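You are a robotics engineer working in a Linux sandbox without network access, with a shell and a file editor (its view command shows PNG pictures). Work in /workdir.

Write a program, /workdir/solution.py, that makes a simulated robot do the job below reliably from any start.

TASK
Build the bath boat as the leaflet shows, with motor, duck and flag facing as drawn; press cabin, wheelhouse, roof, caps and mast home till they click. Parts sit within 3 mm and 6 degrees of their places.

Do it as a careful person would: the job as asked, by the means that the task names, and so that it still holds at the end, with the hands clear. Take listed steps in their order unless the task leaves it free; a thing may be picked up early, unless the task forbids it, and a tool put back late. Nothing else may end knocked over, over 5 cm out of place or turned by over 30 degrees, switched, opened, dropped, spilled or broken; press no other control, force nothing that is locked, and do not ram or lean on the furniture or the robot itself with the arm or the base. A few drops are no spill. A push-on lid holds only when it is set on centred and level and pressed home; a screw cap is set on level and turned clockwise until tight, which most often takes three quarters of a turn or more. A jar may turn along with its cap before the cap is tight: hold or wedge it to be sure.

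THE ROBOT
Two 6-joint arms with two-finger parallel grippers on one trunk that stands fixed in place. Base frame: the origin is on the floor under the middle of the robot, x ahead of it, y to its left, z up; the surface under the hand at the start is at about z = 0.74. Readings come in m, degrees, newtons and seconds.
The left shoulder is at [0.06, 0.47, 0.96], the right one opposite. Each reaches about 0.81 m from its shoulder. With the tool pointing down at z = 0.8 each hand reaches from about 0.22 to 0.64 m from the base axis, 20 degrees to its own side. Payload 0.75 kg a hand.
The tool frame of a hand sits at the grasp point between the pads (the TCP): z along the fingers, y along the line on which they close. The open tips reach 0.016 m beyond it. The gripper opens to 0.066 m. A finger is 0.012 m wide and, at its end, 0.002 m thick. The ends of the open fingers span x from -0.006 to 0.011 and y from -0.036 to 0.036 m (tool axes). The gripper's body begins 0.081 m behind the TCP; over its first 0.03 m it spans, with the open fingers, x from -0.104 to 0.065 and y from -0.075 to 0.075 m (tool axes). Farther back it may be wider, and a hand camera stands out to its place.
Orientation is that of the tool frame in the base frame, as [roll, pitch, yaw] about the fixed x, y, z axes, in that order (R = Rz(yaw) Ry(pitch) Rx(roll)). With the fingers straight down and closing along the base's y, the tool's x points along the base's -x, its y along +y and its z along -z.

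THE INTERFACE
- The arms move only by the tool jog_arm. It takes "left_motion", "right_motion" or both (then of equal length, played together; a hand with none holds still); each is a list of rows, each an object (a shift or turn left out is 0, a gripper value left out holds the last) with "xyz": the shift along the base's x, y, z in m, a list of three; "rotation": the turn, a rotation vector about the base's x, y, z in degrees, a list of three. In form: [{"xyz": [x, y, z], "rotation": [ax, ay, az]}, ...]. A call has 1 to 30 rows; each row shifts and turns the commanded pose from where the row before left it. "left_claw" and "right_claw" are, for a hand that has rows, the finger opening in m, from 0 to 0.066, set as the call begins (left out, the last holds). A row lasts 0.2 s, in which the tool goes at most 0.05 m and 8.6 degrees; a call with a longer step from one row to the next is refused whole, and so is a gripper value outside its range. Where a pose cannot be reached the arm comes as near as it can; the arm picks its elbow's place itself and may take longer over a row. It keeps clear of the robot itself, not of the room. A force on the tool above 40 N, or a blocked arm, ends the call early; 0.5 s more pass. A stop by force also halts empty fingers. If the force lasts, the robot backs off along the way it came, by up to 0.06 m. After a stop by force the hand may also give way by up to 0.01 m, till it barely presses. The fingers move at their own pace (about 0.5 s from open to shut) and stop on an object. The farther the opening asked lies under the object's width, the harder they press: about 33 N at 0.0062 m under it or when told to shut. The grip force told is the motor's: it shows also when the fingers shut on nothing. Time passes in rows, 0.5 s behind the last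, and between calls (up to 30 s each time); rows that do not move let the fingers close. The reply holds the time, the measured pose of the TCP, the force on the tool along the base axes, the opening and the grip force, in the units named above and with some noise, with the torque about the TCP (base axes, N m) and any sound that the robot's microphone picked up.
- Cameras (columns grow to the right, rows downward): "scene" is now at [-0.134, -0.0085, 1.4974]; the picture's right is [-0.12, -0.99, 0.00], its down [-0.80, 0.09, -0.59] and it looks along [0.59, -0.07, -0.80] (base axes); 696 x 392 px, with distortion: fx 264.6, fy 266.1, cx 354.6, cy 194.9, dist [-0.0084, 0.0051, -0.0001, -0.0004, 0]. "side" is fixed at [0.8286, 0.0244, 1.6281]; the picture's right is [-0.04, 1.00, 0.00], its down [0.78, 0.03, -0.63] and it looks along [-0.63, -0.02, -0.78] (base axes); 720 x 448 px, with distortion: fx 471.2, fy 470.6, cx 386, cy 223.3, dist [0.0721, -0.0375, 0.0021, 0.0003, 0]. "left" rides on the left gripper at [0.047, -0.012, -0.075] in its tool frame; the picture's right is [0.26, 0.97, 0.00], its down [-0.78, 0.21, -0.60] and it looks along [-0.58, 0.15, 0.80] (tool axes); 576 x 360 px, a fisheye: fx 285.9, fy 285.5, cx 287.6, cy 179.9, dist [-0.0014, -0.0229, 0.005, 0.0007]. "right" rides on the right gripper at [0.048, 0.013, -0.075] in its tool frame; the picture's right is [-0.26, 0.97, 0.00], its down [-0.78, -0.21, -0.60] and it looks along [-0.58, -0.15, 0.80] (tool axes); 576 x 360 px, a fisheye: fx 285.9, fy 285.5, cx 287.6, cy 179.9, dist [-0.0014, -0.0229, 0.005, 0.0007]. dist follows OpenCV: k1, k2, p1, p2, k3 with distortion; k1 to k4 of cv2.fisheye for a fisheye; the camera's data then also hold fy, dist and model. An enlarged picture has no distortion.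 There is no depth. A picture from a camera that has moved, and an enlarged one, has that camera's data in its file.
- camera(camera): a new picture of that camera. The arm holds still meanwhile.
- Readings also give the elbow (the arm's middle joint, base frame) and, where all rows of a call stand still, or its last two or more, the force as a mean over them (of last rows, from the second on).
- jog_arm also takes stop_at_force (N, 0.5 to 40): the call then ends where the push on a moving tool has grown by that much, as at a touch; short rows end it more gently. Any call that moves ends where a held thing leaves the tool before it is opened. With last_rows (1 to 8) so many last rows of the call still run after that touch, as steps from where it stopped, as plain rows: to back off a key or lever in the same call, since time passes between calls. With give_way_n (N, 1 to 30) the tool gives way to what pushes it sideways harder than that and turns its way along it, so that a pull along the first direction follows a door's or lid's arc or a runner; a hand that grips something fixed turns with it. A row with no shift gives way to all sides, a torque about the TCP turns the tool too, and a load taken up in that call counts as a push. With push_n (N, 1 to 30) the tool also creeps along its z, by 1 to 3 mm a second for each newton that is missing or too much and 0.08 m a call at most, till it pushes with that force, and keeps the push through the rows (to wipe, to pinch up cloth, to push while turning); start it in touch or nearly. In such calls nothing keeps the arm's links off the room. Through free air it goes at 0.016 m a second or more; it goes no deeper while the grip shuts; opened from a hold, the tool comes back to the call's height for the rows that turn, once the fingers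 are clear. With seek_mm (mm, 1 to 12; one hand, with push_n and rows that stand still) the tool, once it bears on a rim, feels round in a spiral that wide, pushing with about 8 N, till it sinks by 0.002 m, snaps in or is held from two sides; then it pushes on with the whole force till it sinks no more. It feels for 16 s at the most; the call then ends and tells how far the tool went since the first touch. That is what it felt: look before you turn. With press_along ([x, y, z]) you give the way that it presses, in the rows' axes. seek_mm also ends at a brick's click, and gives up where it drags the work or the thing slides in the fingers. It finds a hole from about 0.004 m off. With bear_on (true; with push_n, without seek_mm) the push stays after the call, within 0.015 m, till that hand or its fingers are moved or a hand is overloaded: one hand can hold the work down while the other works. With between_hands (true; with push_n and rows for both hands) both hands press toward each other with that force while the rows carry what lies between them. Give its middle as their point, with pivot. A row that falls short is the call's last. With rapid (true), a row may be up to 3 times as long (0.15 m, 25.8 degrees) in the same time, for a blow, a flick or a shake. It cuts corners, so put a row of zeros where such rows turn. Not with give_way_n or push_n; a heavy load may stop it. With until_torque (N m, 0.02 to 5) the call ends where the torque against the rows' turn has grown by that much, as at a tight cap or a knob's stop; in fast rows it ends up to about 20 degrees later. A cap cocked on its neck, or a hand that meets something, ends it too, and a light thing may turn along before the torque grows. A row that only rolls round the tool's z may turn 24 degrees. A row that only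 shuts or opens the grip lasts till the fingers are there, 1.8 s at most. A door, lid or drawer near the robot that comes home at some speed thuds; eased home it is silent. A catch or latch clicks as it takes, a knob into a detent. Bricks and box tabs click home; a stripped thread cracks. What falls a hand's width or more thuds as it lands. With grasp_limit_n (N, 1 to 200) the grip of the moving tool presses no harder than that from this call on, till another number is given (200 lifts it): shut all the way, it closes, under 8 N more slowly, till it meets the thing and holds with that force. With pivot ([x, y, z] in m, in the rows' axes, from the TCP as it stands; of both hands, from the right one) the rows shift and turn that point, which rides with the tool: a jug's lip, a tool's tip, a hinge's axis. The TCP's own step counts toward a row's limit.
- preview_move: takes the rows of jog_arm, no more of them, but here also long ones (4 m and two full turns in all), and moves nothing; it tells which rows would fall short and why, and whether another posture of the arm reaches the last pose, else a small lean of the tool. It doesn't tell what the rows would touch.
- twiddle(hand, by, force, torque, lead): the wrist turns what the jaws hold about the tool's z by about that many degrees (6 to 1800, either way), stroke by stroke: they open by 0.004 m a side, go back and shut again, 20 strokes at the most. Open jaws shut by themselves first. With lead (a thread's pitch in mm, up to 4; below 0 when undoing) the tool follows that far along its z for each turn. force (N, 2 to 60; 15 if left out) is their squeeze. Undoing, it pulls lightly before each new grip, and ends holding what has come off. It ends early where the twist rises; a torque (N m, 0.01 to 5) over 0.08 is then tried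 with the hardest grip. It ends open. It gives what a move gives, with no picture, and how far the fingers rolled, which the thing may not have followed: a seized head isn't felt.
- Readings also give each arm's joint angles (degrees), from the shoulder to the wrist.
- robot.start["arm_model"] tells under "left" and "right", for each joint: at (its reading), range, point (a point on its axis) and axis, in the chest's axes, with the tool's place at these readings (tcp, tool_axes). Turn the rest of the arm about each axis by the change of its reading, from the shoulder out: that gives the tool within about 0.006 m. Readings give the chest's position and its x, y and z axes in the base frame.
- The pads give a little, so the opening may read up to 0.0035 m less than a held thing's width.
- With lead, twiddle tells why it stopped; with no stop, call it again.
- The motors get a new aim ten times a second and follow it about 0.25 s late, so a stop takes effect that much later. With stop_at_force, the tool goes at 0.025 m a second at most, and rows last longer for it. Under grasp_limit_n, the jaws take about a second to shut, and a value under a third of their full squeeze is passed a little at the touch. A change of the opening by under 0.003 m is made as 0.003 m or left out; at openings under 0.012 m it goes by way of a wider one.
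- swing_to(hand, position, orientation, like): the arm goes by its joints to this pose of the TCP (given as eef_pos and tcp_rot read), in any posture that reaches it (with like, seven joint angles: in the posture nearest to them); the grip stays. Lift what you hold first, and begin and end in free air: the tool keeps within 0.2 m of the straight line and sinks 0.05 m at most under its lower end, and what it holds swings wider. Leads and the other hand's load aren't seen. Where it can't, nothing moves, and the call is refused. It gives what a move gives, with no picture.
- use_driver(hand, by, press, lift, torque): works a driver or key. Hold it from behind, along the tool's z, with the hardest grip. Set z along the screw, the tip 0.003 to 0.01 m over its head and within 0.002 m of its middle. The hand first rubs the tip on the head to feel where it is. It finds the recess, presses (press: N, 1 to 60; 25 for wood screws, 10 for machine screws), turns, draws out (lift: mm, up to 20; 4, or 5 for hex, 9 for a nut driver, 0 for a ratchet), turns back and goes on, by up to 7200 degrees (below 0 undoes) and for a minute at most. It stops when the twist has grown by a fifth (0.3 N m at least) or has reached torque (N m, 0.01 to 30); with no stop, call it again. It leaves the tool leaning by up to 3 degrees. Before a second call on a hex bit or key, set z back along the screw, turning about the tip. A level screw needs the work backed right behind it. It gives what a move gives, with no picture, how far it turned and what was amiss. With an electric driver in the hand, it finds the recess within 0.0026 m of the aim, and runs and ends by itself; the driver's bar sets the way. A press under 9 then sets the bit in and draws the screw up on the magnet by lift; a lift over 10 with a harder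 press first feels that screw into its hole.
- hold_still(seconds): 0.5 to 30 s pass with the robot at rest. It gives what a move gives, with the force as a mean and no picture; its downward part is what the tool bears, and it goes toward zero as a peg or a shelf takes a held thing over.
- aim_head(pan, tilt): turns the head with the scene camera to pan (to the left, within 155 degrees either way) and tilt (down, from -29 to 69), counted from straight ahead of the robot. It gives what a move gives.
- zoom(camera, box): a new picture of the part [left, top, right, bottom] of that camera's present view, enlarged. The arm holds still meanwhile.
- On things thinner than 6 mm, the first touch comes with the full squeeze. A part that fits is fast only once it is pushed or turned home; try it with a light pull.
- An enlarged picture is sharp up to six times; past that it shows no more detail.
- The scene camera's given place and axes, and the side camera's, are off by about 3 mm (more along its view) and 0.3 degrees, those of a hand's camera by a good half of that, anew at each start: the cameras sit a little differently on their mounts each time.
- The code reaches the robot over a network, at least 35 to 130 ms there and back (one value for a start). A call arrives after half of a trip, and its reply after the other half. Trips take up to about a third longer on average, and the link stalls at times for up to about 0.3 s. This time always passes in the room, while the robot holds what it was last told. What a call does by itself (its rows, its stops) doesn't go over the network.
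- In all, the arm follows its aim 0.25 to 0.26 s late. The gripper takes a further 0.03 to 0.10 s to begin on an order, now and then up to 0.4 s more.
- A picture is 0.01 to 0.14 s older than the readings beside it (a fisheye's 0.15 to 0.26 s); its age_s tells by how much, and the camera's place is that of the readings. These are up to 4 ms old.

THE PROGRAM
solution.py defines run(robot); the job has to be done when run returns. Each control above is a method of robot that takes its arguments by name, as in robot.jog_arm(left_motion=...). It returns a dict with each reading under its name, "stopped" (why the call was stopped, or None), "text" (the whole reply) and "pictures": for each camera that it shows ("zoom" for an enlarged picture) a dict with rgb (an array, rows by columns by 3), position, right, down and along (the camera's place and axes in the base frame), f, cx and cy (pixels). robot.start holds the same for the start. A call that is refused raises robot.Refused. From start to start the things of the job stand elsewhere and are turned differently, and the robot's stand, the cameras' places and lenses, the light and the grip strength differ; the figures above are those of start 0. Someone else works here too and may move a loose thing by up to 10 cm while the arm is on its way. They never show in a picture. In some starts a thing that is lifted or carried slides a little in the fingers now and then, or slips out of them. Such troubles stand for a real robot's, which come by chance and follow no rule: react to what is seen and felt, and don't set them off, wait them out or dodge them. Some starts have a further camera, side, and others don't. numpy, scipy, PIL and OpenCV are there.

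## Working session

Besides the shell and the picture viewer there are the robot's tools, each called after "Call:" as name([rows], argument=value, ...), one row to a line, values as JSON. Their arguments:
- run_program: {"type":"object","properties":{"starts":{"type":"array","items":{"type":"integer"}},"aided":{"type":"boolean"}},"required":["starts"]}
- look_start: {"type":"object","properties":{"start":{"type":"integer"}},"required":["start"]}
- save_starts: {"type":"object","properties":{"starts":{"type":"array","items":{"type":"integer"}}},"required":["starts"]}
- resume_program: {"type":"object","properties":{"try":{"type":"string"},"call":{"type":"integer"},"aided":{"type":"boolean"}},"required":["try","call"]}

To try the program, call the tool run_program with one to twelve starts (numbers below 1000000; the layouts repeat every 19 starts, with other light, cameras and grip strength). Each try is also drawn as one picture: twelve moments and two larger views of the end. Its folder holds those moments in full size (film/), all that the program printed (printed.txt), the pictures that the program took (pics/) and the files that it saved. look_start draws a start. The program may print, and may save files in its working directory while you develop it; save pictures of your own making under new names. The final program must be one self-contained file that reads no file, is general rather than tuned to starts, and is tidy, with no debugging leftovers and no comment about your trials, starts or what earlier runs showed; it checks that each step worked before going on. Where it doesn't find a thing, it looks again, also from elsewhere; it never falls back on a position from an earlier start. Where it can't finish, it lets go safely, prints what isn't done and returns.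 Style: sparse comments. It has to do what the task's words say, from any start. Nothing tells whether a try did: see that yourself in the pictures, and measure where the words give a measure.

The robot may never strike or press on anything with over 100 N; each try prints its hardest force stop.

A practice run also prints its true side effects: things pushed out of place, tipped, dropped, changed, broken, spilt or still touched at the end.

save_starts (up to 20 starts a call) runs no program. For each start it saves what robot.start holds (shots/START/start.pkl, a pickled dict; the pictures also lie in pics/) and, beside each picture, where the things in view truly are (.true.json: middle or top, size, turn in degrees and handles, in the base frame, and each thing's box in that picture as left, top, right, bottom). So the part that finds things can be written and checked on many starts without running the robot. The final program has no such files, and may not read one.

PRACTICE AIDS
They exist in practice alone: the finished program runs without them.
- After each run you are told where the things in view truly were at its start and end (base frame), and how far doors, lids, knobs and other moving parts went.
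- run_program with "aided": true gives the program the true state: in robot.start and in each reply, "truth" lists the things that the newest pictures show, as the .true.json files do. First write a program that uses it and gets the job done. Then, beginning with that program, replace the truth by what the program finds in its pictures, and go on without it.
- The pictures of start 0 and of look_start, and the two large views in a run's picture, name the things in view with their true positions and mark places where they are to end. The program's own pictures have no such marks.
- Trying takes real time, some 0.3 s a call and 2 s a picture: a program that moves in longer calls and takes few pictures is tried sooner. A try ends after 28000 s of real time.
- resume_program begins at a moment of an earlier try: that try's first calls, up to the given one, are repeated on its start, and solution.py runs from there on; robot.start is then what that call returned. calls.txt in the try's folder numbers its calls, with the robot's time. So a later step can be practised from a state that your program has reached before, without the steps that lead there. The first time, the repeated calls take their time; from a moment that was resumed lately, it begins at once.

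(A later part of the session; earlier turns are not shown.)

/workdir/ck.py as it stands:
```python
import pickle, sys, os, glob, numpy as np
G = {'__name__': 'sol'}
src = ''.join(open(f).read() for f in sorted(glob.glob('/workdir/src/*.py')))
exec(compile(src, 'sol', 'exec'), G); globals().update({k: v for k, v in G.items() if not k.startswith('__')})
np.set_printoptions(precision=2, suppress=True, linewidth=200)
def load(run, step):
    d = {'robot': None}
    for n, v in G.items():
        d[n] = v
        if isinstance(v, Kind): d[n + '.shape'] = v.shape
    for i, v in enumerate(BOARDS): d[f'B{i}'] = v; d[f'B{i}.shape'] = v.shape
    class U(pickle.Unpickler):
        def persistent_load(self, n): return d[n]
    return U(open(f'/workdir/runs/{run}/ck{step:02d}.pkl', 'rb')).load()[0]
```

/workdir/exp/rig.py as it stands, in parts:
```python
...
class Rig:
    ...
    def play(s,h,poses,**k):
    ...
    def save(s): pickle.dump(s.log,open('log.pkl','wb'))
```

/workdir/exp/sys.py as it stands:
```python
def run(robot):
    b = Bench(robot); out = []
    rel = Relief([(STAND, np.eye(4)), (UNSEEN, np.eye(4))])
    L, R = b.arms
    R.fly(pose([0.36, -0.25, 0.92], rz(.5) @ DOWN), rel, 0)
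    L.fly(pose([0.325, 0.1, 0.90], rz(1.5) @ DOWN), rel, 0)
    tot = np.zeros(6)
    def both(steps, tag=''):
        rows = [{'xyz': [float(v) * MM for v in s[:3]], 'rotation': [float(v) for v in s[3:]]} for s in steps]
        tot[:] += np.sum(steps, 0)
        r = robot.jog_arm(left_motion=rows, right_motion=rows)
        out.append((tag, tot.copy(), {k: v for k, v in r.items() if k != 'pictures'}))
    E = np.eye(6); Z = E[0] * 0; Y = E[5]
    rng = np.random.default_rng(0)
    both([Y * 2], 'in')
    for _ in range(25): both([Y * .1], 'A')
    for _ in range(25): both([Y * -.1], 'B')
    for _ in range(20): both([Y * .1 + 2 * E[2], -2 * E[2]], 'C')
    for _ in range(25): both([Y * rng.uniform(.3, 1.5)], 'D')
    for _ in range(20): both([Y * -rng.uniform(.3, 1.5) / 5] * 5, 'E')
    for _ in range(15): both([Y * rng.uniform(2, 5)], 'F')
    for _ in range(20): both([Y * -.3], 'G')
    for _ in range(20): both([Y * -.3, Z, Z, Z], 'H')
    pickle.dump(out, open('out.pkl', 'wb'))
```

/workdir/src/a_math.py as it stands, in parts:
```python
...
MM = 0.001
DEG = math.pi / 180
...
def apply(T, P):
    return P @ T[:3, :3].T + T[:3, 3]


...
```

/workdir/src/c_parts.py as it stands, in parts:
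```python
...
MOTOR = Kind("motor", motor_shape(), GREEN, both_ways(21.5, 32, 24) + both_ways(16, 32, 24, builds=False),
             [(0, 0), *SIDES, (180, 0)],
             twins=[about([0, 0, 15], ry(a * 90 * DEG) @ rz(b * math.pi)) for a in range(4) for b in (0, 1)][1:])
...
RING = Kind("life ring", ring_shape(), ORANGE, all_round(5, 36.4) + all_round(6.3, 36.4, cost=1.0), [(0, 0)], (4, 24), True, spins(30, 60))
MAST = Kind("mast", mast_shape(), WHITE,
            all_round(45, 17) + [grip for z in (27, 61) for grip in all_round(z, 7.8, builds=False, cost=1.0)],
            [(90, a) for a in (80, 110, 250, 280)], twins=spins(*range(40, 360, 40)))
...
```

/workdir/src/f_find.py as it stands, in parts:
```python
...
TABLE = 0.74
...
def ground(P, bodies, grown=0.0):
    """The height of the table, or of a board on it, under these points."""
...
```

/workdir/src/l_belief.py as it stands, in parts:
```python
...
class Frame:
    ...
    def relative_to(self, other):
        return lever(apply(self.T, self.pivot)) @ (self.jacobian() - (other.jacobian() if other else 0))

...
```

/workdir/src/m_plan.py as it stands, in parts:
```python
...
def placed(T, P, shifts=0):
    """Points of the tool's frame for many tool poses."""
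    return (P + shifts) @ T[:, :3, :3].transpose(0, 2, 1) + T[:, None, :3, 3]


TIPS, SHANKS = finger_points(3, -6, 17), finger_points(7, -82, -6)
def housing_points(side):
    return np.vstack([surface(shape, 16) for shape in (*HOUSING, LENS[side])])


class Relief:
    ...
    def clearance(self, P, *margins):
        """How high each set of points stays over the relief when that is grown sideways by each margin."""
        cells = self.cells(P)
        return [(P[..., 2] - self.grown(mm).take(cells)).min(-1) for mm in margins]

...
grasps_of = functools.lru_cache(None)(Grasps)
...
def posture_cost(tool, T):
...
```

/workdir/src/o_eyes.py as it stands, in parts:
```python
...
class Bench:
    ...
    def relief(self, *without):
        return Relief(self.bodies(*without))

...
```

View /workdir/start0/pics/000_side.png

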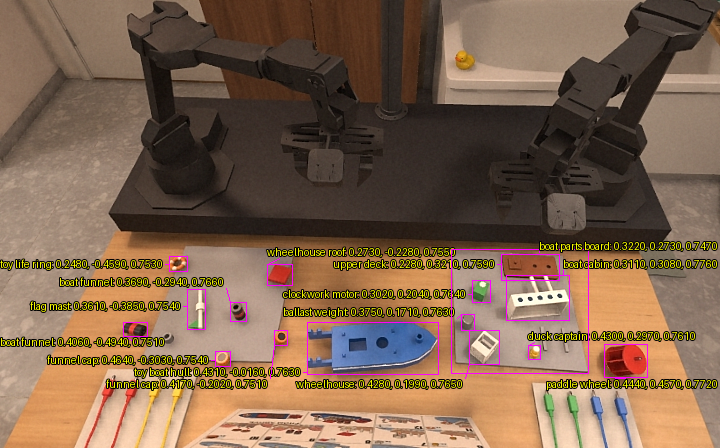

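```bash
cd /workdir && cat plan1.py lk.py mont.py | head -80; ls runs | tail -15; python sm.py $(ls runs | grep ^019) | cut -c1-220
```

```text
from dev import *
class FA:
    def __init__(s,h,st,B):
        s.name=h;s.side=1 if h=='left' else -1;s.kin=Kinematics(st['arm_model'][h],st['chest position']);s.tool=Tool(B,s.kin)
NK={k.name:k for k in KINDS.values()};NK.update({'leaflet':LEAFLET,'cable tray':TRAY})
def snap(kind,T,bodies):
    down=-T[2,:3];best=min([d for d in np.vstack([np.eye(3),-np.eye(3)])]+([unit(down*[1,1,0])] if kind.rolls else []),key=lambda d:angle(d,down))
    if angle(best,down)<10*DEG and kind not in(MAST,): T=T@about(kind.shape.middle/MM,align(best,down))
    P=apply(T,kind.shape.convex);return shifted(T,EZ*(ground(P,bodies,-.003)-P[:,2]).max())
def load(s):
    res=pickle.load(open(f'/tmp/d{s}.pkl','rb'))
    things=[[BOARDS[k-1] if k in(1,2) else NK[r[0]],r[1]] for k,r in enumerate(res)]
    for t in things:
        t[1]=snap(t[0],t[1],[(k.shape,T) for k,T in things[1:3]+things[4:6]] if t[0].grips else [])
    return things
WHY=[]
def why(arms,kind,T0,R,tag):
    G=grasps_of(kind);T=T0@G.T;ok=(T[:,2,2]<-np.cos(62*DEG))&(np.abs(T[:,2,1])<np.sin(28*DEG))
    T,w,pl=T[ok],G.width[ok],G.play[ok];txt=''
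    wide=(w/2+pl)[:,None,None]
    a=R.clearance(np.concatenate([placed(T,TIPS[0],TIPS[1]*x) for x in(wide,w[:,None,None]/2)],1),2)[0]>.0008
    b=R.clearance(placed(T,SHANKS[0],SHANKS[1]*wide),4)[0]>.001
    c=R.clearance(placed(T,housing_points(1)),10)[0]>.002
    p=[np.isfinite(posture_cost(arm.tool,T)) for arm in arms]
    txt=f'n{len(T)} t{a.sum()} s{b.sum()} h{c.sum()} all{(a&b&c).sum()} ik{[int(x.sum()) for x in p]} {[int((x&a&b&c).sum()) for x in p]}'
    H=Relief(R.bodies+[(kind.shape,T0)]).maps[0];m=middle(kind.shape,T0);x,y=((m[:2]-R.CORNER)/MM).astype(int)
    im=cv2.applyColorMap(np.clip((H[max(0,y-200):y+200,max(0,x-200):x+200]-TABLE)*3000,0,255).astype(np.uint8),cv2.COLORMAP_TURBO)[...,::-1]
    im=cv2.resize(np.ascontiguousarray(im.transpose(1,0,2)[::-1,::-1]),(400,400))
    im=label(im,f'{tag} {np.round(m[:2],2)}');cv2.putText(im,txt,(3,390),0,0.42,(255,255,255),1);WHY.append(im);Image.fromarray(im).save(f'/tmp/why_{tag.replace(" ","_")}.png')
if __name__=='__main__':
  st=pickle.load(open('shots/0/start.pkl','rb'));B=Belief();arms=[FA(h,st,B) for h in('left','right')]
  t0=time.time()
  for k in NK.values():
    if k.grips: grasps_of(k)
  0 and print([(k.name,len(grasps_of(k).T)) for k in NK.values() if k.grips],round(time.time()-t0,1))
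  for s in map(int,sys.argv[1:]):
    things=load(s);t0=time.time()
    corners=np.vstack([apply(T,k.shape.convex)[:,:2] for k,T in things[1:3]]);D=Delaunay(corners)
    inside=lambda P:D.find_simplex(P[...,:2])>=0
    rel=lambda t:Relief([(STAND,np.eye(4))]+[(k.shape,T) for k,T in (u for u in things if u is not t)])
    hull=things[0];R=rel(hull)
    P,c,stay=berths(arms,hull[1],things,R,inside)
    out=[]
    if stay[0]: out.append(f'stay {c[0]:.1f}')
    else:
        m=plan(arms,HULL,hull[1],P[~stay],R,goal_costs=c[~stay])
        if m is None: out.append('HULL FAILS');why(arms,HULL,hull[1],R,f'{s} hull')
        else: out.append(f'{m.arm.name[0]} {np.round(m.goal[:2,3],3)} {heading(m.goal)/DEG:.0f} c{m.cost:.1f}/{c[0]:.1f}');hull[1]=m.goal
    built=[]
    for seat in STEPS:
        goal=hull[1]@on_hull(seat);kind=seat.kind
        t=[u for u in things if u[0] is kind and not any(u is b for b in built)][0];R=rel(t);txt=kind.name[:6]
        for _ in range(4):
            goals=[goal@F for F in kind.fits]
            m=plan(arms,kind,t[1],goals,R,entry=seat.entry,seated=True)
            if m is None or m.cost>EXTRA_MOVE+.5:
                downs=[] if kind is MAST else [kind.rests[0]];now=levelled(kind,-t[1][2,:3])
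                if abs(now[2])<.5: downs.append(now)
                stops=[resting(kind.shape,d,a*DEG,p) for p in free_spots(arms,R,inside,min(kind.shape.radius,.05)) for a in range(0,360,30) for d in downs]
                if kind is MAST: stops+=[goal@pose(R=rz(a*DEG)) for a in range(15,360,15)]
                m=plan(arms,kind,t[1],goals,R,stops,seat.entry,True)
            if m is None: txt+=' FAILS';why(arms,kind,t[1],R,f'{s} {kind.name}');break
            txt+=f' {m.arm.name[0]}{m.cost:.1f}({angle((t[1]@m.grasp)[:3,2],-EZ)/DEG:.0f},{angle((m.goal@m.grasp)[:3,2],-EZ)/DEG:.0f})';t[1]=m.goal
            if m.final: break
        t[1]=goal;built.append(t);out.append(txt)
    print(s,f'{time.time()-t0:.0f}s',' | '.join(o for i,o in enumerate(out) if i==0 or 'FAIL' in o or float(o.split('(')[0].split()[-1][1:])>8),flush=True)
from dev import *
NK={k.name:k for k in KINDS.values()}
def look(run,n):
    d=pickle.load(open(glob.glob(f'/workdir/runs/{run}')[0]+f'/look{n:03d}.pkl','rb'))
    rgb=cv2.imdecode(d['jpg'],1)
    d['view']=View(dict(rgb=rgb,f=d['f'],cx=d['centre'][0]+.5,cy=d['centre'][1]+.5),d['T'])
    d['fingers']=[(FINGERS[s],d['tool']@pose(s*d['width']/2*EY)) for s in(1,-1)]
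    d['bodies']=[(NK[n].shape,T) for n,T,k,b in d['things']]
    return d
import sys
from PIL import Image
def mont(files,out,cols=2,scale=1.0):
    ims=[Image.open(f).convert('RGB') if isinstance(f,str) else Image.fromarray(f) for f in files]
    ims=[i.resize((int(i.width*scale),int(i.height*scale)),Image.LANCZOS) if scale!=1 else i for i in ims]
017_start3
017_start7
018_start0
019_start19
019_start20
019_start21
019_start22
019_start23
019_start24
019_start25
019_start26
019_start27
019_start28
019_start29
019_start30
== 019_start19
2 paddle wheel @171+107: Sl7.6(23->60) 192!paddle wheel has slid Sl9.4(60->27) Sr6.3(30->60) Fl0.3(1->0)
5 duck @425+127: Fl0.9(0->1) ~~~~~~~peck 493!duck is not square Fl2.2(4->3) ~~~~~~peck
6 wheelhouse @552+148: Sl9.3(0->0) Fl6.3(60->30) ~~~~~~peck 643!wheelhouse is not square Sl5.0(30->30) Fl1.8(0->0) snap@21
7 roof @700+52: Fr1.8(0->0) ~~snap@16
9 funnel @799+74: Sr5.4(40->50) Fr0.4(0->0) ~~~
12 life ring @991+0: 991!no way to take life ring to its place 991!life ring 
13 mast @991+80: Sr5.4(30->60) Fr0.0(0->0) ~snap@16
== 019_start20
1 ballast @182+113: Sl8.9(2->2) Sl6.3(50->40) Fl0.9(0->0) ~~~
2 paddle wheel @295+73: Fl0.3(0->0) 317!paddle wheel has slid Sl2.8(0->0) Fl0.3(4->0)
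3 cabin @368+54: Fl0.0(0->0) ~~snap@21
4 deck @422+102: Fl1.2(0->0) 440[stopped in row 8 (left hand): the held thing left the t] 440!stopped in row 8 (left hand): held thing lef 444LOSE deck Fl1.2(0->0) Fl1.2(0->0) ~~~~
5 duck @524+342: Fl1.1(0->1) ~~563!duck is not square Fl2.2(2->1) ~nosit[2.6,-0.1,0.1][-0.3,0.4,0.2] Fr1.1(0->0) ~~625!duck has slid Fr2.4(2->12) ~~~~~~~~~~693!duck has slid 694LETGO Fr0.8(0->0) ~~743!duck has slid 744LE
6 wheelhouse @866+129: Sl8.7(0->0) Fl6.2(60->29) 933!wheelhouse is not square Sl5.3(29->29) Fl2.1(10->9) ~~snap@21
10 cap @1121+54: Fr1.2(0->0) ~~~snap@16
12 life ring @1220+458: Fr1.7(18->0) nosit[-0.1,-0.6,3.6][-0.1,-0.3,0.0] Fr0.8(0->0) nosit[0.4,0.0,2.8][0.0,-0.3,0.0] Fr1.1(0->0) ~nosit[-0.0,-0.2,3.1][0.2,-0.4,0.0] Fr1.1(0->0) nosit[-0.3,-0.2,3.0][-0.0,-0.3,0.0] Fr1.1(
13 mast @1678+86: Sr5.4(31->60) Sr5.2(41->50) Fr0.0(1->0) snap@16
== 019_start21
1 ballast @140+98: Fl0.9(10->0) ~~180!ballast has slid Sl3.8(1->24) Fr0.8(0->0)
3 cabin @287+126: Sl7.5(8->0) Sl4.7(40->50) 348LOSE wheelhouse Fl0.0(0->0) ~~snap@21
4 deck @413+61: Fl1.3(0->0) ~~~~
5 duck @474+311: Fl0.9(0->0) ~~510!duck is not square Fl2.1(1->0) ~~~~~~peck 563!duck is not square Fl3.7(2->1) ~~~589!duck is not square Sl3.9(1->1) Fr0.8(0->1) ~~643!duck has slid 644LETGO Fr0.9(1->0) ~nosit[2.6,-0.1,-
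6 wheelhouse @785+574: Fl6.4(60->30) ~~~~~~~~~~~~~~~peck 906!wheelhouse is not square Sl5.5(30->30) Fl2.3(0->0) ~~~~~~~~997!wheelhouse has slid Fl2.4(6->11) ~~~~~~peck 1054!wheelhouse is not square Fl3.8(10->10) ~~~~~~~~
== 019_start22
start @0+115: 62LOSE hull 62!hull is not where it was
0 motor @115+0: 115!no way to take motor to its place 115!motor 
1 ballast @115+69: Fl0.8(0->0) 154!ballast is not square Fl2.1(6->1) ~
3 cabin @225+100: Sl7.1(0->0) Sl4.6(40->50) Fl0.0(0->0) snap@21
5 duck @378+548: Fl0.9(0->0) ~~~419!duck is not square Fl2.1(2->1) ~~452LOSE duck nosit[-0.0,0.0,0.0][0.0,0.0,0.1] 511!duck is not in sight 926!duck 
6 wheelhouse @926+211: Fl6.0(50->30) 965!wheelhouse is not square Sl5.0(28->29) Fl1.8(0->0) 1016!wheelhouse is not square Sl4.7(1->1) Fl1.8(0->0) ~~1069!wheelhouse is not square Sl4.8(1->0) Fl1.8(0->0) ~~snap@21
9 funnel @1221+49: Fr0.4(1->0) ~~~
12 life ring @1358+280: Fr1.1(0->0) nosit[-0.1,0.1,3.1][-0.2,0.0,0.0] Fr1.1(0->0) nosit[0.6,0.1,2.8][-0.2,0.4,0.0] Fr1.1(1->0) ~nosit[0.0,0.2,2.8][-0.4,0.7,0.0] Fr1.1(1->0) nosit[0.5,0.2,2.6][-0.3,0.6,0.0] Fr1.1(1->0) no
13 mast @1638+118: Sr8.8(9->7) Sr5.4(30->60) ~Fr0.0(0->0) ~snap@26
== 019_start23
start @0+97: 79!hull has slid
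4 deck @263+56: Fl1.2(0->0) ~~~
5 duck @319+332: Fl1.0(0->1) 357!duck is not square Fl3.7(1->2) 378!duck is not square Fl3.8(3->2) ~400!duck is not square Sl5.1(2->3) Fl2.1(10->10) ~~nosit[4.9,-0.5,2.2][-0.2,0.4,0.1] Fr2.6(0->0) ~~496!duck has slid 497
6 wheelhouse @651+316: Sl8.9(0->0) Fl6.3(60->30) ~~~~~~~~~~~~peck 783!wheelhouse is not square Sl5.0(30->30) Fl2.1(10->10) snap@21 nosit[3.2,0.1,-0.2][-0.2,-0.0,-0.3] Fl3.6(0->0) Fl3.6(0->1) 907[stopped in row 5 (left ha
7 roof @967+215: Fr2.1(0->0) 1001!roof is not square Fr3.3(2->1) ~~~~~~~~~~~~~~~~~~peck 1126!roof is not square Sr4.3(6->5) Fr1.8(0->0) snap@21
8 funnel @1182+89: Sr5.3(51->40) 1202LOSE cap Fr0.6(10->10) ~
9 funnel @1271+48: Fr0.4(0->0) ~~~
10 cap @1319+55: Fr1.4(0->0) ~~snap@21
11 cap @1374+54: Fr0.8(0->0) ~~snap@16
12 life ring @1428+405: Fr1.2(1->0) 1444!fingers missed life ring Fr1.2(0->0) 1449LOSE life ring 1449!life ring is not where it was Fr1.5(0->0) nosit[0.0,-0.3,3.4][0.3,-0.3,0.0] Fr1.1(0->0) ~nosit[-0.2,-0.5,2.8][0.5,-0.3
13 mast @1833+2: 1833!no way to take mast to its place 1833!mast 
== 019_start24
1 ballast @191+129: Fl0.8(0->0) ~~~~~242!ballast is not square Fl2.1(1->0) 248!ballast has slid Sl3.9(1->22) 252LOSE hull Fl0.5(0->0)
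4 deck @400+69: Fl1.2(0->0) 412[stopped in row 5 (left hand): the force on the tool pas] 412!stopped in row 5 (left hand): force on tool  Fl1.2(0->0) ~~~
5 duck @469+253: Sl12.5(33->21) Sl11.4(20->12) Sl5.9(47->30) Sl5.9(50->30) Fl0.9(0->1) ~577!duck is not square Fl2.1(4->2) 597!duck is not square Fl3.7(3->3) 618!duck is not square Sl4.7(3->3) Fl1.9(10->10) ~~~nosit[5.1,
6 wheelhouse @722+394: Sl8.8(0->0) Fl6.8(60->30) ~808!wheelhouse is not square Sl5.0(29->30) Fl1.8(0->0) ~~~~~~~~~~~~~~~~~~~~971!wheelhouse does not find its seat 972LETGO Fl2.4(10->10) ~~~1032!wheelhouse is not square S
7 roof @1116+73: Fr1.9(0->0) ~~1161!roof is not square Fr3.4(3->2) snap@21
9 funnel @1229+224: Fr1.7(0->0) ~~~~1287!funnel does not go in Sr4.9(1->1) Fr2.2(10->10) ~~1349!funnel does not go in Sr4.7(11->13) 1354LOSE hull 1354!funnel has slid Sr4.7(3->11) 1377LOSE hull Fr2.2(10->10) ~~
10 cap @1453+46: Fr1.7(10->10) ~~snap@16
11 cap @1499+51: Fr1.2(0->0) 1502LOSE life ring ~~snap@10
12 life ring @1550+156: Fr1.1(0->0) Fr1.1(0->0) nosit[0.4,-0.6,2.7][-0.7,0.0,0.0] Fr1.1(1->0) nosit[0.4,-0.3,2.8][-0.8,0.0,0.0] Fr1.1(1->0) ~~
13 mast @1706+128: Sr10.9(10->6) Sr5.5(31->60) ~~Fr0.0(1->0) ~snap@21
== 019_start25
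0 motor @84+118: Sl7.9(0->0) 88LOSE motor 88!motor is not where it was Sl8.0(0->0) 118!motor has slid Sl8.0(1->1) Sl5.4(50->40) Fl0.8(0->0)
4 deck @328+53: Fl1.5(0->0) ~~~
5 duck @381+170: Fl0.9(0->1) ~~~nosit[4.6,0.4,3.1][-0.0,0.6,-0.4] Fr1.2(1->0) ~~471!duck has slid 472LETGO Fr0.8(0->0) ~~~527!duck is not square Fr3.6(2->2) ~~
6 wheelhouse @551+311: Sl6.8(40->50) Fr1.8(0->0) ~~622!wheelhouse is not square Sr4.7(1->2) Fr2.3(0->0) ~~~686!wheelhouse is not square Fr2.1(3->1) 705!wheelhouse is not square Fr3.6(0->1) ~~728!wheelhouse is not square 
== 019_start26
0 motor @83+16: Sl8.7(0->0) 87LOSE motor 87!motor is not where it was 99!no way to take motor to its place 99!motor 
2 paddle wheel @137+68: Fl0.3(7->0) ~~174!paddle wheel has slid Fl0.4(1->5) ~
5 duck @322+426: Fl1.5(0->1) ~357!duck is not square Fl2.3(1->1) ~~~390!duck is not square Fl3.8(1->1) ~~422!duck is not square Sl4.1(2->1) Fl1.0(0->0) ~~~~492LOSE duck nosit[0.0,-0.0,-0.0][0.0,0.0,-0.4] 545!duck is not 
6 wheelhouse @748+140: Sl7.4(40->50) 753LOSE motor Fl2.3(0->0) ~~~~~~peck 855!wheelhouse is not square Fl3.6(2->1) ~~snap@30
8 funnel @931+48: Fr0.7(10->11) ~~~~
9 funnel @979+213: Fr0.4(0->0) ~~~~~1033!funnel is not square Sr2.9(2->6) Fr0.4(0->0) ~~1095!funnel does not go in Fr1.8(3->3) ~~1127!funnel does not go in Sr3.0(8->7) Fr0.5(0->0) ~~~
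12 life ring @1278+135: Fr1.1(0->0) nosit[-0.0,0.3,2.8][-0.7,-0.1,0.0] Fr1.1(1->0) nosit[0.2,0.0,2.6][-0.7,0.0,0.0] Fr1.1(1->0)
13 mast @1413+111: Sr8.7(11->10) Sr5.1(51->40) Fr0.0(0->0) snap@21
== 019_start27
0 motor @85+87: Sl6.6(40->50) 90LOSE motor 90!motor is not where it was Sl6.6(40->50) Fl0.8(0->0) 156LOSE funnel
3 cabin @258+75: Sl4.6(40->50) Fl0.0(0->0) ~snap@21
5 duck @382+526: Fl1.1(0->0) ~~~~~442LOSE duck nosit[0.2,0.2,-0.0][0.0,-0.0,-0.2] 496!duck is not in sight 908!duck 
6 wheelhouse @908+545: Fl6.9(60->30) ~~~~~~~~~~~~~~~~~~~~1051!wheelhouse does not find its seat Sl5.0(30->30) Fl1.8(0->0) ~~~~~~~~~~~~~~~~~peck 1198!wheelhouse has slid 1199LETGO Fl2.3(0->0) ~~1252!wheelhouse is not squa
== 019_start28
0 motor @86+135: Sl12.6(10->10) Sl9.4(10->10) Sr6.4(30->60) 167!motor has slid Sr5.7(59->60) Fr0.9(0->0)
3 cabin @296+55: Fl0.0(0->0) ~~snap@26
5 duck @399+437: Sl12.2(11->14) Sl11.9(7->11) Sl8.1(38->60) Fl0.9(1->0) ~~~~516!duck is not square Fl2.2(7->8) ~~~~~~~peck nosit[5.2,0.0,2.5][0.2,1.2,0.7] Fr2.7(1->0) ~~614LOSE duck nosit[-0.4,-0.2,-0.0][-0.0,-0.1,0.4] 6
6 wheelhouse @836+148: Sl9.8(0->0) Sl7.3(40->50) Fl2.3(0->0) ~nosit[-9.5,-0.3,2.3][0.1,-11.0,1.0] Fl2.7(11->0) snap@21
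9 funnel @1063+113: Sr5.5(41->50) Fr0.4(0->0) ~~~~~~peck ~~
10 cap @1176+48: Fr1.1(0->0) ~~~~snap@21
11 cap @1224+47: Fr1.0(0->0) ~~~~snap@21
13 mast @1308+87: Sr5.8(40->50) ~Fr0.0(1->0) snap@26
== 019_start29
5 duck @369+46: Fl0.9(0->1) ~~~
6 wheelhouse @415+384: Sl9.3(0->0) Fl6.4(60->30) ~~~~~~~~~~~~~~~~~~~~591!wheelhouse does not find its seat Sl5.1(30->30) Fl1.9(0->0) ~~snap@21 nosit[2.6,-0.0,-0.5][0.4,-0.2,-0.8] Fl3.6(0->0) 695!wheelhouse is not square 
7 roof @799+145: Fr7.0(50->27) 803LOSE wheelhouse ~~~~843!roof is not square Sr10.7(3->39) Sr7.9(40->50) Fr2.7(10->10) snap@21
8 funnel @944+437: Fr1.7(20->20) ~~nosit[0.3,0.2,-8.0][0.0,0.1,0.0] Fl0.6(0->0) ~nosit[-1.1,0.1,-7.3][0.0,-0.5,0.0] Fl0.6(0->0) nosit[-1.5,0.0,-3.2][0.2,-0.5,0.0] Fl0.6(0->0) nosit[-0.7,0.2,-6.5][-0.3,0.1,0.0] Fl0.6(0->0
9 funnel @1381+446: Fl0.6(1->0) nosit[-0.5,-0.2,-6.7][-0.4,0.9,0.0] Fl0.6(1->0) ~nosit[-1.0,0.3,-6.9][-0.0,0.5,0.0] Fl0.6(0->0) ~nosit[-1.1,0.0,-7.0][0.2,0.4,0.0] Fl0.6(0->0) nosit[-0.4,0.3,-7.1][0.3,0.4,0.0] Fl0.6(0->0)
10 cap @1827+47: Fr2.8(20->20) 1847!cap has slid Fr2.0(18->19) snap@16
11 cap @1874+55: Fr2.1(10->10) ~~~snap@16
13 mast @1967+83: Sr5.5(40->50) Fr0.0(2->0) ~snap@21
== 019_start30
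0 motor @87+57: Fl0.8(0->0) ~~~~
4 deck @265+58: Fl1.6(0->0) ~~~~
6 wheelhouse @364+275: Fl5.9(52->30) ~~402!wheelhouse is not square Sl5.2(34->34) Fl2.1(10->10) 449!wheelhouse is not square Sl5.3(10->10) Fl2.8(0->0) ~502!wheelhouse is not square Fl3.9(3->0) ~523!wheelhouse is not squa
```

```bash
cd /workdir && export OMP_NUM_THREADS=1 OPENBLAS_NUM_THREADS=1 && cat > why2.py <<'E'
from ck import *
import cv2
from PIL import Image
def why(b,part,tag):
    kind=part.kind;R=b.relief(part);T0=part.T
    Gs=grasps_of(kind);T=T0@Gs.T;ok=(T[:,2,2]<-np.cos(62*DEG))&(np.abs(T[:,2,1])<np.sin(28*DEG))
    T,w,pl=T[ok],Gs.width[ok],Gs.play[ok]
    wide=(w/2+pl)[:,None,None]
    a=R.clearance(np.concatenate([placed(T,TIPS[0],TIPS[1]*x) for x in(wide,w[:,None,None]/2)],1),2)[0]>.0008
    s=R.clearance(placed(T,SHANKS[0],SHANKS[1]*wide),4)[0]>.001
    c=R.clearance(placed(T,housing_points(1)),10)[0]>.002
    p=[np.isfinite(posture_cost(arm.tool,T)) for arm in b.arms]
    txt=f'n{len(T)} t{a.sum()} s{s.sum()} h{c.sum()} all{(a&s&c).sum()} ik{[int(x.sum()) for x in p]} {[int((x&a&s&c).sum()) for x in p]}'
    print(tag,np.round(part.middle,3),'z axis',T0[:3,2],txt)
    H=b.relief().maps[0];m=part.middle;x,y=((m[:2]-R.CORNER)/MM).astype(int)
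    im=cv2.applyColorMap(np.clip((np.pad(H,200,mode='edge')[y+50:y+350,x+50:x+350]-TABLE)*3000,0,255).astype(np.uint8),cv2.COLORMAP_TURBO)[...,::-1]
    im=cv2.resize(np.ascontiguousarray(im.transpose(1,0,2)[::-1,::-1]),(400,400))
    cv2.putText(im,tag,(3,15),0,0.5,(255,255,255),1)
    return im
if __name__=='__main__':
    ims=[]
    for run,step,kind in(('019_start22',0,MOTOR),('019_start26',1,MOTOR),('019_start19',12,RING),('019_start23',13,MAST)):
        b=load(run,step);part=[t for t in b.things if t.kind is kind][0]
        ims.append(why(b,part,run+' '+kind.name))
    Image.fromarray(np.vstack([np.hstack(ims[:2]),np.hstack(ims[2:])])).save('/tmp/why.png')
E
python why2.py
```

```text
019_start22 motor [0.47 0.48 0.74] z axis [ 0.96  0.   -0.26] n96 t0 s48 h50 all0 ik[24, 0] [0, 0]
019_start26 motor [0.22 0.11 0.76] z axis [-0.34 -0.94  0.  ] n104 t82 s0 h24 all0 ik[94, 14] [0, 0]
019_start19 life ring [ 0.24 -0.47  0.75] z axis [0.02 0.02 1.  ] n1248 t0 s764 h451 all0 ik[0, 783] [0, 0]
019_start23 mast [ 0.44 -0.26  0.75] z axis [ 0.78 -0.61  0.13] n340 t16 s313 h293 all16 ik[0, 295] [0, 16]
```

View /tmp/why.png

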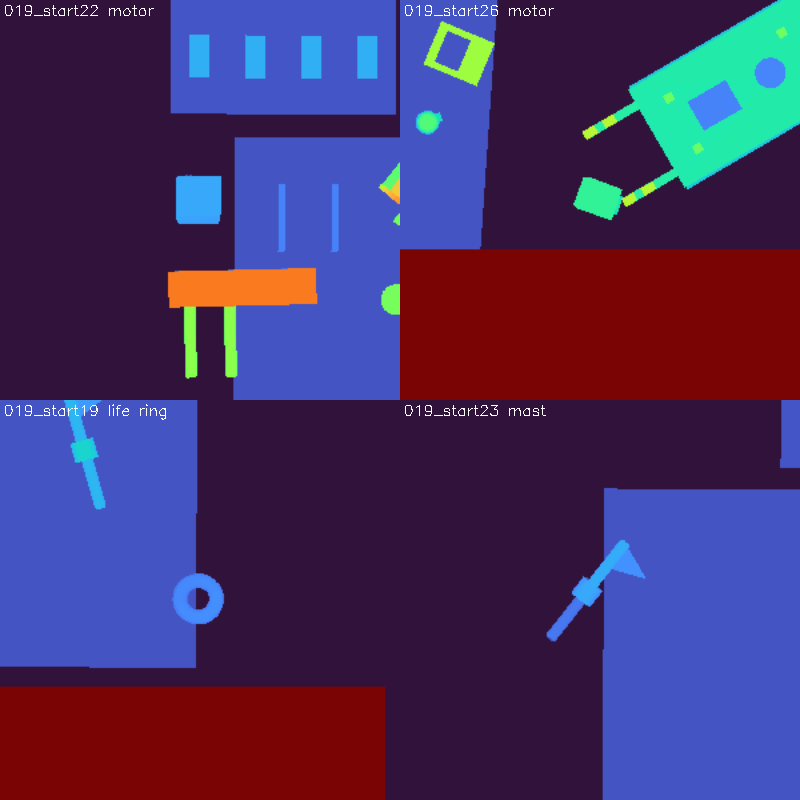

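```bash
cd /workdir && export OMP_NUM_THREADS=1 OPENBLAS_NUM_THREADS=1 && cat > t.py <<'E'
from ck import *
for run,step,kind in(('019_start22',0,MOTOR),('019_start26',1,MOTOR),('019_start19',12,RING),('019_start23',13,MAST)):
    b=load(run,step);part=[t for t in b.things if t.kind is kind][0]
    P=apply(part.T,part.shape.convex);H=part.relative_to(None)
    print(run,kind.name,np.round(part.middle*1000,1),'lowest',round(P[:,2].min()*1000,1),'over ground',[round((P[:,2]-ground(P,b.fixtures,m)).min()*1000,1) for m in(-.003,0,.003)],'rested',part.rested,'sure',part.sure,'sd',np.sqrt(np.diag(H@b.belief.P@H.T))/np.repeat([MM,DEG],3))
E
python t.py; grep -n "motor" runs/019_start22/log.txt | head -40 | cut -c1-200; grep -n "def ground" -A14 src/*.py
```

```text
019_start22 motor [470.3 475.6 743.7] lowest 728.2 over ground [np.float64(-11.8), np.float64(-11.8), np.float64(-11.8)] rested False sure False sd [1.64 1.24 1.62 1.32 0.74 0.84]
019_start26 motor [216.6 112.2 756. ] lowest 740.0 over ground [np.float64(-0.0), np.float64(-0.0), np.float64(-0.0)] rested True sure False sd [5.   5.   0.25 0.33 0.33 6.  ]
019_start19 life ring [ 244.3 -465.1  750.1] lowest 744.6 over ground [np.float64(-3.4), np.float64(-3.4), np.float64(-3.4)] rested False sure False sd [1.39 1.84 2.15 1.45 1.3  0.87]
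019_start23 mast [ 438.6 -262.   748.3] lowest 740.2 over ground [np.float64(0.2), np.float64(0.2), np.float64(0.2)] rested True sure True sd [0.97 0.95 0.19 0.28 0.29 0.16]
10:[21]   search motor True [0.462, 0.476, 0.752] tilt 91
50:[33]     fit motor        ok  e0.49 p2.2 n292 m1 [2.1, -0.3, -4.3] [-0.5, 0.2, -0.1]
51:[33]     turn_to motor [-16.9, 14.2, 7.8] [-20.2, 1.3, -86.5]
52:[33]     fit motor        ok  e0.57 p2.2 n294 m0 [-1.0, 0.2, 1.9] [0.2, 0.0, -0.1]
201:[115] STEP 0 motor call 115
202:[115] NOPLAN motor
203:[115] TROUBLE no way to take the motor to its place
204:[115] NOPLAN motor
205:[115] TROUBLE no way to take the motor to its place
206:[115] NOPLAN motor
207:[115] TROUBLE no way to take the motor to its place
208:[115] NOPLAN motor
209:[115] TROUBLE no way to take the motor to its place
210:[115] NOPLAN motor
211:[115] TROUBLE no way to take the motor to its place
212:[115] NOPLAN motor
213:[115] TROUBLE no way to take the motor to its place
214:[115] NOPLAN motor
215:[115] TROUBLE no way to take the motor to its place
216:[115] NOPLAN motor
217:[115] TROUBLE no way to take the motor to its place
218:[115] NOPLAN motor
219:[115] TROUBLE no way to take the motor to its place
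220:[115] NOPLAN motor
221:[115] TROUBLE no way to take the motor to its place
222:[115] TROUBLE the motor is not in place (no way to take the motor to its place)
233:[119]     fit motor        BAD e0.10 p0.2 n300 m2 [-0.9, 0.2, 1.0] [-0.6, 0.9, -0.4]
234:[119]     fit motor        BAD e0.26 p1.6 n300 m20 [-3.9, 12.6, 8.3] [1.3, -10.0, -0.2]
235:[119]     fit motor        ok  e0.71 p2.0 n300 m0 [-0.0, -0.0, 0.0] [0.0, -0.0, -0.0]
236:[119]     find_again motor True
246:[123]     fit motor        ok  e0.71 p2.2 n278 m0 [0.1, 0.1, 0.0] [-0.2, 0.2, 0.2]
430:[192]     fit motor        ok  e0.65 p2.4 n163 m1 [-0.4, -0.0, 0.1] [-0.2, -0.1, 0.5]
523:[229]     fit motor        ok  e0.67 p2.4 n192 m2 [-1.1, -0.9, 0.1] [0.2, 0.2, 0.0]
898:[382]     fit motor        ok  e0.54 p1.8 n300 m1 [0.8, -0.2, 0.0] [-0.3, -0.0, 0.1]
899:[382]     turn_to motor [1.2, 19.6, 14.8] [-3.9, -121.2, 127.8]
900:[382]     fit motor        ok  e0.52 p2.2 n260 m2 [0.7, 3.1, -1.5] [0.1, -0.1, -0.2]
1125:[483]     fit motor        ok  e0.36 p1.9 n300 m2 [0.7, -0.6, -1.2] [0.1, -0.0, 1.2]
1126:[483]     turn_to motor [-1.1, -15.3, -16.3] [2.2, 126.0, -124.8]
1127:[483]     fit motor        ok  e0.60 p2.1 n300 m0 [0.6, -0.2, -1.2] [-0.5, 0.1, -0.3]
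1202:[542]     fit motor        ok  e0.62 p2.0 n300 m1 [0.8, -1.1, -0.6] [-0.0, -0.1, 0.0]
src/f_find.py:18:def ground(P, bodies, grown=0.0):
src/f_find.py-19-    """The height of the table, or of a board on it, under these points."""
src/f_find.py-20-    z = np.full(P.shape[:-1], TABLE)
src/f_find.py-21-    for shape, T in bodies:
src/f_find.py-22-        if shape in FLAT:
src/f_find.py-23-            z[np.all(np.abs(apply(inv(T), P)[..., :2]) < shape.high[:2] + grown, -1)] = BOARD_TOP
src/f_find.py-24-    return z
src/f_find.py-25-
src/f_find.py-26-
src/f_find.py:27:def grounded(view, shape, T, others):
src/f_find.py-28-    """The pose slid along its line of sight until it touches what is under it."""
src/f_find.py-29-    sight = middle(shape, T) - view.T[:3, 3]
src/f_find.py-30-    for _ in range(2):
src/f_find.py-31-        P = apply(T, shape.convex)
src/f_find.py-32-        T = shifted(T, sight * (ground(P, others, -0.003) - P[:, 2]).max() / min(sight[2], -0.2 * norm(sight)))
src/f_find.py-33-    return T
src/f_find.py-34-
src/f_find.py-35-
src/f_find.py-36-def likely_places(view, kind, others, allowed, count):
src/f_find.py-37-    """Spots on the table where there is much of the kind's paint and edges that nothing known explains."""
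src/f_find.py-38-    pixel = view.project(view.on_plane(view.size / 2, TABLE))[1] / view.f
src/f_find.py-39-    size = np.cbrt(np.prod(kind.shape.high - kind.shape.low) * max(1.0, kind.shape.radius / 0.05))
src/f_find.py-40-    small = view.reduced(np.clip(size / pixel / 14, 1, 8))
src/f_find.py-41-    grid = np.dstack(np.meshgrid(*(np.arange(n) for n in small.size)))
```

```bash
cd /workdir && grep -n "life ring" runs/019_start19/log.txt | head -30 | cut -c1-200; echo; grep -n "mast" runs/019_start23/log.txt | head -50 | cut -c1-200; cat src/f_find.py
```

```text
13:[21]   search life ring True [0.247, -0.461, 0.754] tilt 1
109:[57]     fit life ring    ok  e0.52 p2.0 n287 m0 [-0.3, -1.4, -1.8] [-0.4, -0.1, 0.0]
2478:[991] STEP 12 life ring call 991
2479:[991] NOPLAN life ring
2480:[991] TROUBLE no way to take the life ring to its place
2481:[991] NOPLAN life ring
2482:[991] TROUBLE no way to take the life ring to its place
2483:[991] NOPLAN life ring
2484:[991] TROUBLE no way to take the life ring to its place
2485:[991] NOPLAN life ring
2486:[991] TROUBLE no way to take the life ring to its place
2487:[991] NOPLAN life ring
2488:[991] TROUBLE no way to take the life ring to its place
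2489:[991] NOPLAN life ring
2490:[991] TROUBLE no way to take the life ring to its place
2491:[991] NOPLAN life ring
2492:[991] TROUBLE no way to take the life ring to its place
2493:[991] NOPLAN life ring
2494:[991] TROUBLE no way to take the life ring to its place
2495:[991] NOPLAN life ring
2496:[991] TROUBLE no way to take the life ring to its place
2497:[991] NOPLAN life ring
2498:[991] TROUBLE no way to take the life ring to its place
2499:[991] TROUBLE the life ring is not in place (no way to take the life ring to its place)

14:[20]   search mast True [0.441, -0.263, 0.748] tilt 82
72:[41]     fit mast         ok  e0.75 p2.1 n300 m0 [0.2, -0.1, -0.6] [0.0, -0.3, 0.0]
82:[45]     fit mast         ok  e0.60 p1.6 n300 m2 [-1.2, 0.1, -0.7] [0.1, 1.0, -0.2]
111:[56]     fit mast         ok  e0.59 p1.8 n300 m2 [0.7, 1.4, -0.2] [-0.4, 0.4, -0.0]
121:[59]     fit mast         ok  e0.60 p1.0 n300 m3 [-0.6, -0.8, 0.2] [0.7, -0.2, 0.2]
131:[63]     fit mast         ok  e0.56 p0.8 n264 m3 [-0.2, -1.1, -0.3] [0.7, -0.5, 0.1]
612:[253]     fit mast         ok  e0.59 p1.6 n300 m1 [-0.7, 0.9, 0.0] [0.1, -0.4, 0.2]
1317:[516]     fit mast         ok  e0.63 p1.5 n300 m5 [0.8, 1.3, 1.1] [0.1, -0.1, -0.1]
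1576:[641]     fit mast         ok  e0.61 p1.6 n300 m1 [-0.4, 0.7, -1.1] [-0.1, 0.1, -0.0]
1599:[651]     fit mast         ok  e0.58 p1.9 n300 m2 [0.6, 0.6, -0.7] [-0.2, 0.1, 0.1]
3099:[1145]     fit mast         ok  e0.66 p1.9 n300 m0 [0.2, -0.2, 0.1] [0.1, -0.1, 0.0]
3113:[1149]     fit mast         ok  e0.65 p1.9 n300 m1 [-0.2, 0.5, 0.1] [0.2, -0.2, 0.0]
3367:[1234]     fit mast         ok  e0.66 p1.5 n300 m4 [0.7, 1.1, 0.9] [-0.1, -0.0, 0.3]
3380:[1238]     fit mast         ok  e0.62 p1.5 n300 m1 [-0.2, -0.0, 0.2] [-0.1, 0.1, 0.1]
3693:[1327]     fit mast         ok  e0.61 p1.7 n300 m2 [-0.5, 0.1, 0.7] [0.1, 0.1, -0.0]
5376:[1833] STEP 13 mast call 1833
5377:[1833] NOPLAN mast
5378:[1833] TROUBLE no way to take the mast to its place
5379:[1833] NOPLAN mast
5380:[1833] TROUBLE no way to take the mast to its place
5381:[1833] NOPLAN mast
5382:[1833] TROUBLE no way to take the mast to its place
5383:[1833] NOPLAN mast
5384:[1833] TROUBLE no way to take the mast to its place
5385:[1833] NOPLAN mast
5386:[1833] TROUBLE no way to take the mast to its place
5387:[1833] NOPLAN mast
5388:[1833] TROUBLE no way to take the mast to its place
5389:[1833] NOPLAN mast
5390:[1833] TROUBLE no way to take the mast to its place
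5391:[1833] NOPLAN mast
5392:[1833] TROUBLE no way to take the mast to its place
5393:[1833] NOPLAN mast
5394:[1833] TROUBLE no way to take the mast to its place
5395:[1833] NOPLAN mast
5396:[1833] TROUBLE no way to take the mast to its place
5397:[1833] TROUBLE the mast is not in place (no way to take the mast to its place)


# ---------------------------------------------------------------- finding things

TABLE = 0.74
BOARD_TOP = TABLE + 0.008
FLAT = [kind.shape for kind in (*BOARDS, TRAY)]


def doubts(shift, rise, tilt, turn):
    return np.diag(np.square([shift * MM, shift * MM, rise * MM, tilt * DEG, tilt * DEG, turn * DEG]))


def region(x0, x1, y0, y1):
    return lambda P: (P[..., 0] > x0) & (P[..., 0] < x1) & (P[..., 1] > y0) & (P[..., 1] < y1)


def ground(P, bodies, grown=0.0):
    """The height of the table, or of a board on it, under these points."""
    z = np.full(P.shape[:-1], TABLE)
    for shape, T in bodies:
        if shape in FLAT:
            z[np.all(np.abs(apply(inv(T), P)[..., :2]) < shape.high[:2] + grown, -1)] = BOARD_TOP
    return z


def grounded(view, shape, T, others):
    """The pose slid along its line of sight until it touches what is under it."""
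    sight = middle(shape, T) - view.T[:3, 3]
    for _ in range(2):
        P = apply(T, shape.convex)
        T = shifted(T, sight * (ground(P, others, -0.003) - P[:, 2]).max() / min(sight[2], -0.2 * norm(sight)))
    return T


def likely_places(view, kind, others, allowed, count):
    """Spots on the table where there is much of the kind's paint and edges that nothing known explains."""
    pixel = view.project(view.on_plane(view.size / 2, TABLE))[1] / view.f
    size = np.cbrt(np.prod(kind.shape.high - kind.shape.low) * max(1.0, kind.shape.radius / 0.05))
    small = view.reduced(np.clip(size / pixel / 14, 1, 8))
    grid = np.dstack(np.meshgrid(*(np.arange(n) for n in small.size)))
    places = small.on_plane(grid, TABLE + 0.015)
    covered, lined = np.zeros((2, *grid.shape[:2]), np.uint8)
    for shape, T in others:
        uv = small.project(apply(T, shape.points))[0].clip(-5000, 5000).round().astype(np.int32)
        cv2.polylines(lined, list(uv[shape.quads]), True, 1, 6)
        for quad in uv[shape.quads] if shape not in FLAT[:2] else ():
            cv2.fillConvexPoly(covered, quad, 1)
    free = allowed(places) & (cv2.dilate(covered, np.ones((3, 3))) == 0)
    width = size / pixel * small.f / view.f
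    paint = np.maximum(colour_odds()[kind.paint][small.bins()], 0) * free
    interest = cv2.GaussianBlur(paint, (0, 0), width * 0.35)
    if kind.shape.radius < 0.1:
        interest *= cv2.GaussianBlur(np.abs(small.grain()) ** 4 * (free & (lined == 0)), (0, 0), width * 0.35)
    peaks = np.flatnonzero((interest == cv2.dilate(interest, np.ones((int(width * 0.7) | 1,) * 2))) & (interest > 0.01))
    return places.reshape(-1, 3)[peaks[np.argsort(-interest.ravel()[peaks])[:count]]]


def lying_poses(kind, place, others):
    shape = kind.shape
    round_it = level(circle(0.025, n=16), 0)
    slope = ground(place + round_it, others) @ np.cross(round_it, EZ)
    leans = [rot(unit(slope) * a * DEG) for a in (0, 15, 30)[:3 if norm(slope) > 1e-6 and shape.radius < 0.03 else 1]]
    for down in kind.rests:
        upright = abs(down[2]) > 0.99
        yaws = np.arange(0, 359 / (kind.folds if upright else 1), 6 if shape.radius > 0.1 else 15)
        for yaw, lean in itertools.product(yaws if kind.grips else range(-12, 13, 3), leans if upright else leans[:1]):
            R = lean @ rz(yaw * DEG) @ align(down, -EZ)
            height = -((shape.convex - shape.middle) @ R[2]).min()
            yield pose([*place[:2], TABLE + 0.004 + height] - R @ shape.middle, R)


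def best_twin(view, kind, fit, doubt, others, margin=0.0):
    """The fit, or that of a pose that looks nearly the same if the picture clearly prefers it."""
    rivals = [Fit(view, [(kind.shape, fit.T @ turn)], doubt, others, 6) for turn in kind.twins]
    return max([fit, *rivals], key=lambda f: f.edges + 0.6 * f.paint + margin * (f is fit))


def fit_near(view, kind, place, others):
    """The best fit of a kind, lying in any way, round a place."""
    shape = kind.shape
    radius = shape.radius * view.f / view.project(place)[1]
    hiding = [(s, T) for s, T in others if s is STAND or s in FINGERS.values()
              or (s not in FLAT and norm(middle(s, T) - place) < s.radius + 1.5 * shape.radius + 0.02)]
    if shape in FLAT:
        hiding.append((TABLE_TOP, np.eye(4)))
    small = view.reduced(radius / (45 if shape.radius > 0.1 else 32 if shape.radius > 0.04 else 20))
    guesses = sorted((best_shift(small, [(shape, T)], hiding, 19) for T in lying_poses(kind, place, others)), key=lambda g: -g[0])
    doubt = doubts(20, 6, 0.6, 15) if shape.radius > 0.1 else doubts(20, 2, 15, 15)

    def fitted(T, reach, count):
        return Fit(view, [(shape, grounded(view, shape, T, others))], doubt, hiding, reach, count=count)

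    fit = max((fitted(bodies[0][1], 3 * view.f / small.f + 3, 200) for _, bodies in guesses[:6]), key=lambda f: f.score)
    return best_twin(view, kind, fitted(fit.T, 8, 300), doubt, hiding) if fit.edges > 0.25 else fit


def apart(shape, T, others):
    centre, thinnest = middle(shape, T), (shape.high - shape.low).min()
    return all(norm(middle(s, S) - centre) > 0.012
               and np.linalg.norm(apply(S, surface(s, 6)) - centre, axis=1).min() > min(0.35 * thinnest, 0.008)
               for s, S in others if s.radius < 0.14 and s not in FINGERS.values())


def find(view, kind, others, allowed, count=10, wrong=()):
    """The best fit of a kind among the allowed places, or None where nothing looks like it."""
    best, highest = None, -np.inf
    for place in likely_places(view, kind, others, allowed, count):
        fit = fit_near(view, kind, place, others)
        score = fit.score - 0.3 * sum(norm(middle(kind.shape, fit.T) - spot) < 0.012 for spot in wrong)
        if score > highest and apart(kind.shape, fit.T, others):
            best, highest = fit, score
            if fit.edges > 0.5 and score > 0.7:
                break
    return best


def beak_evidence(view, T, others):
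    """For each turn of the duck about its axis: how well a beak there suits the picture."""
    small = view.reduced(view.f / view.project(middle(DUCK.shape, T))[1] / 2400)
    odds, evidence = colour_odds()[[ORANGE, YELLOW]][:, small.bins()], []
    for turn in DUCK_TURNS:
        drawing = Drawing(small, [(DUCK.shape, T @ turn)] + others, 1, 150)
        outline = drawing.outline(500)
        _, uv, _, across = outline.locate(small)
        x, y = uv.round().astype(int).T
        edges = (small.grain()[y, x] * (across[:, 0] - 1j * across[:, 1]) ** 2).real - 0.3
        spots, paints = drawing.inside(3000)
        orange, yellow = odds[:, spots[:, 1], spots[:, 0]]
        evidence.append(edges @ (outline.colours == ORANGE).any(1) / max(len(uv), 100)
                        + (orange - np.maximum(yellow, 0)) @ (paints == ORANGE) / max(len(spots), 1000))
    return np.array(evidence)
```

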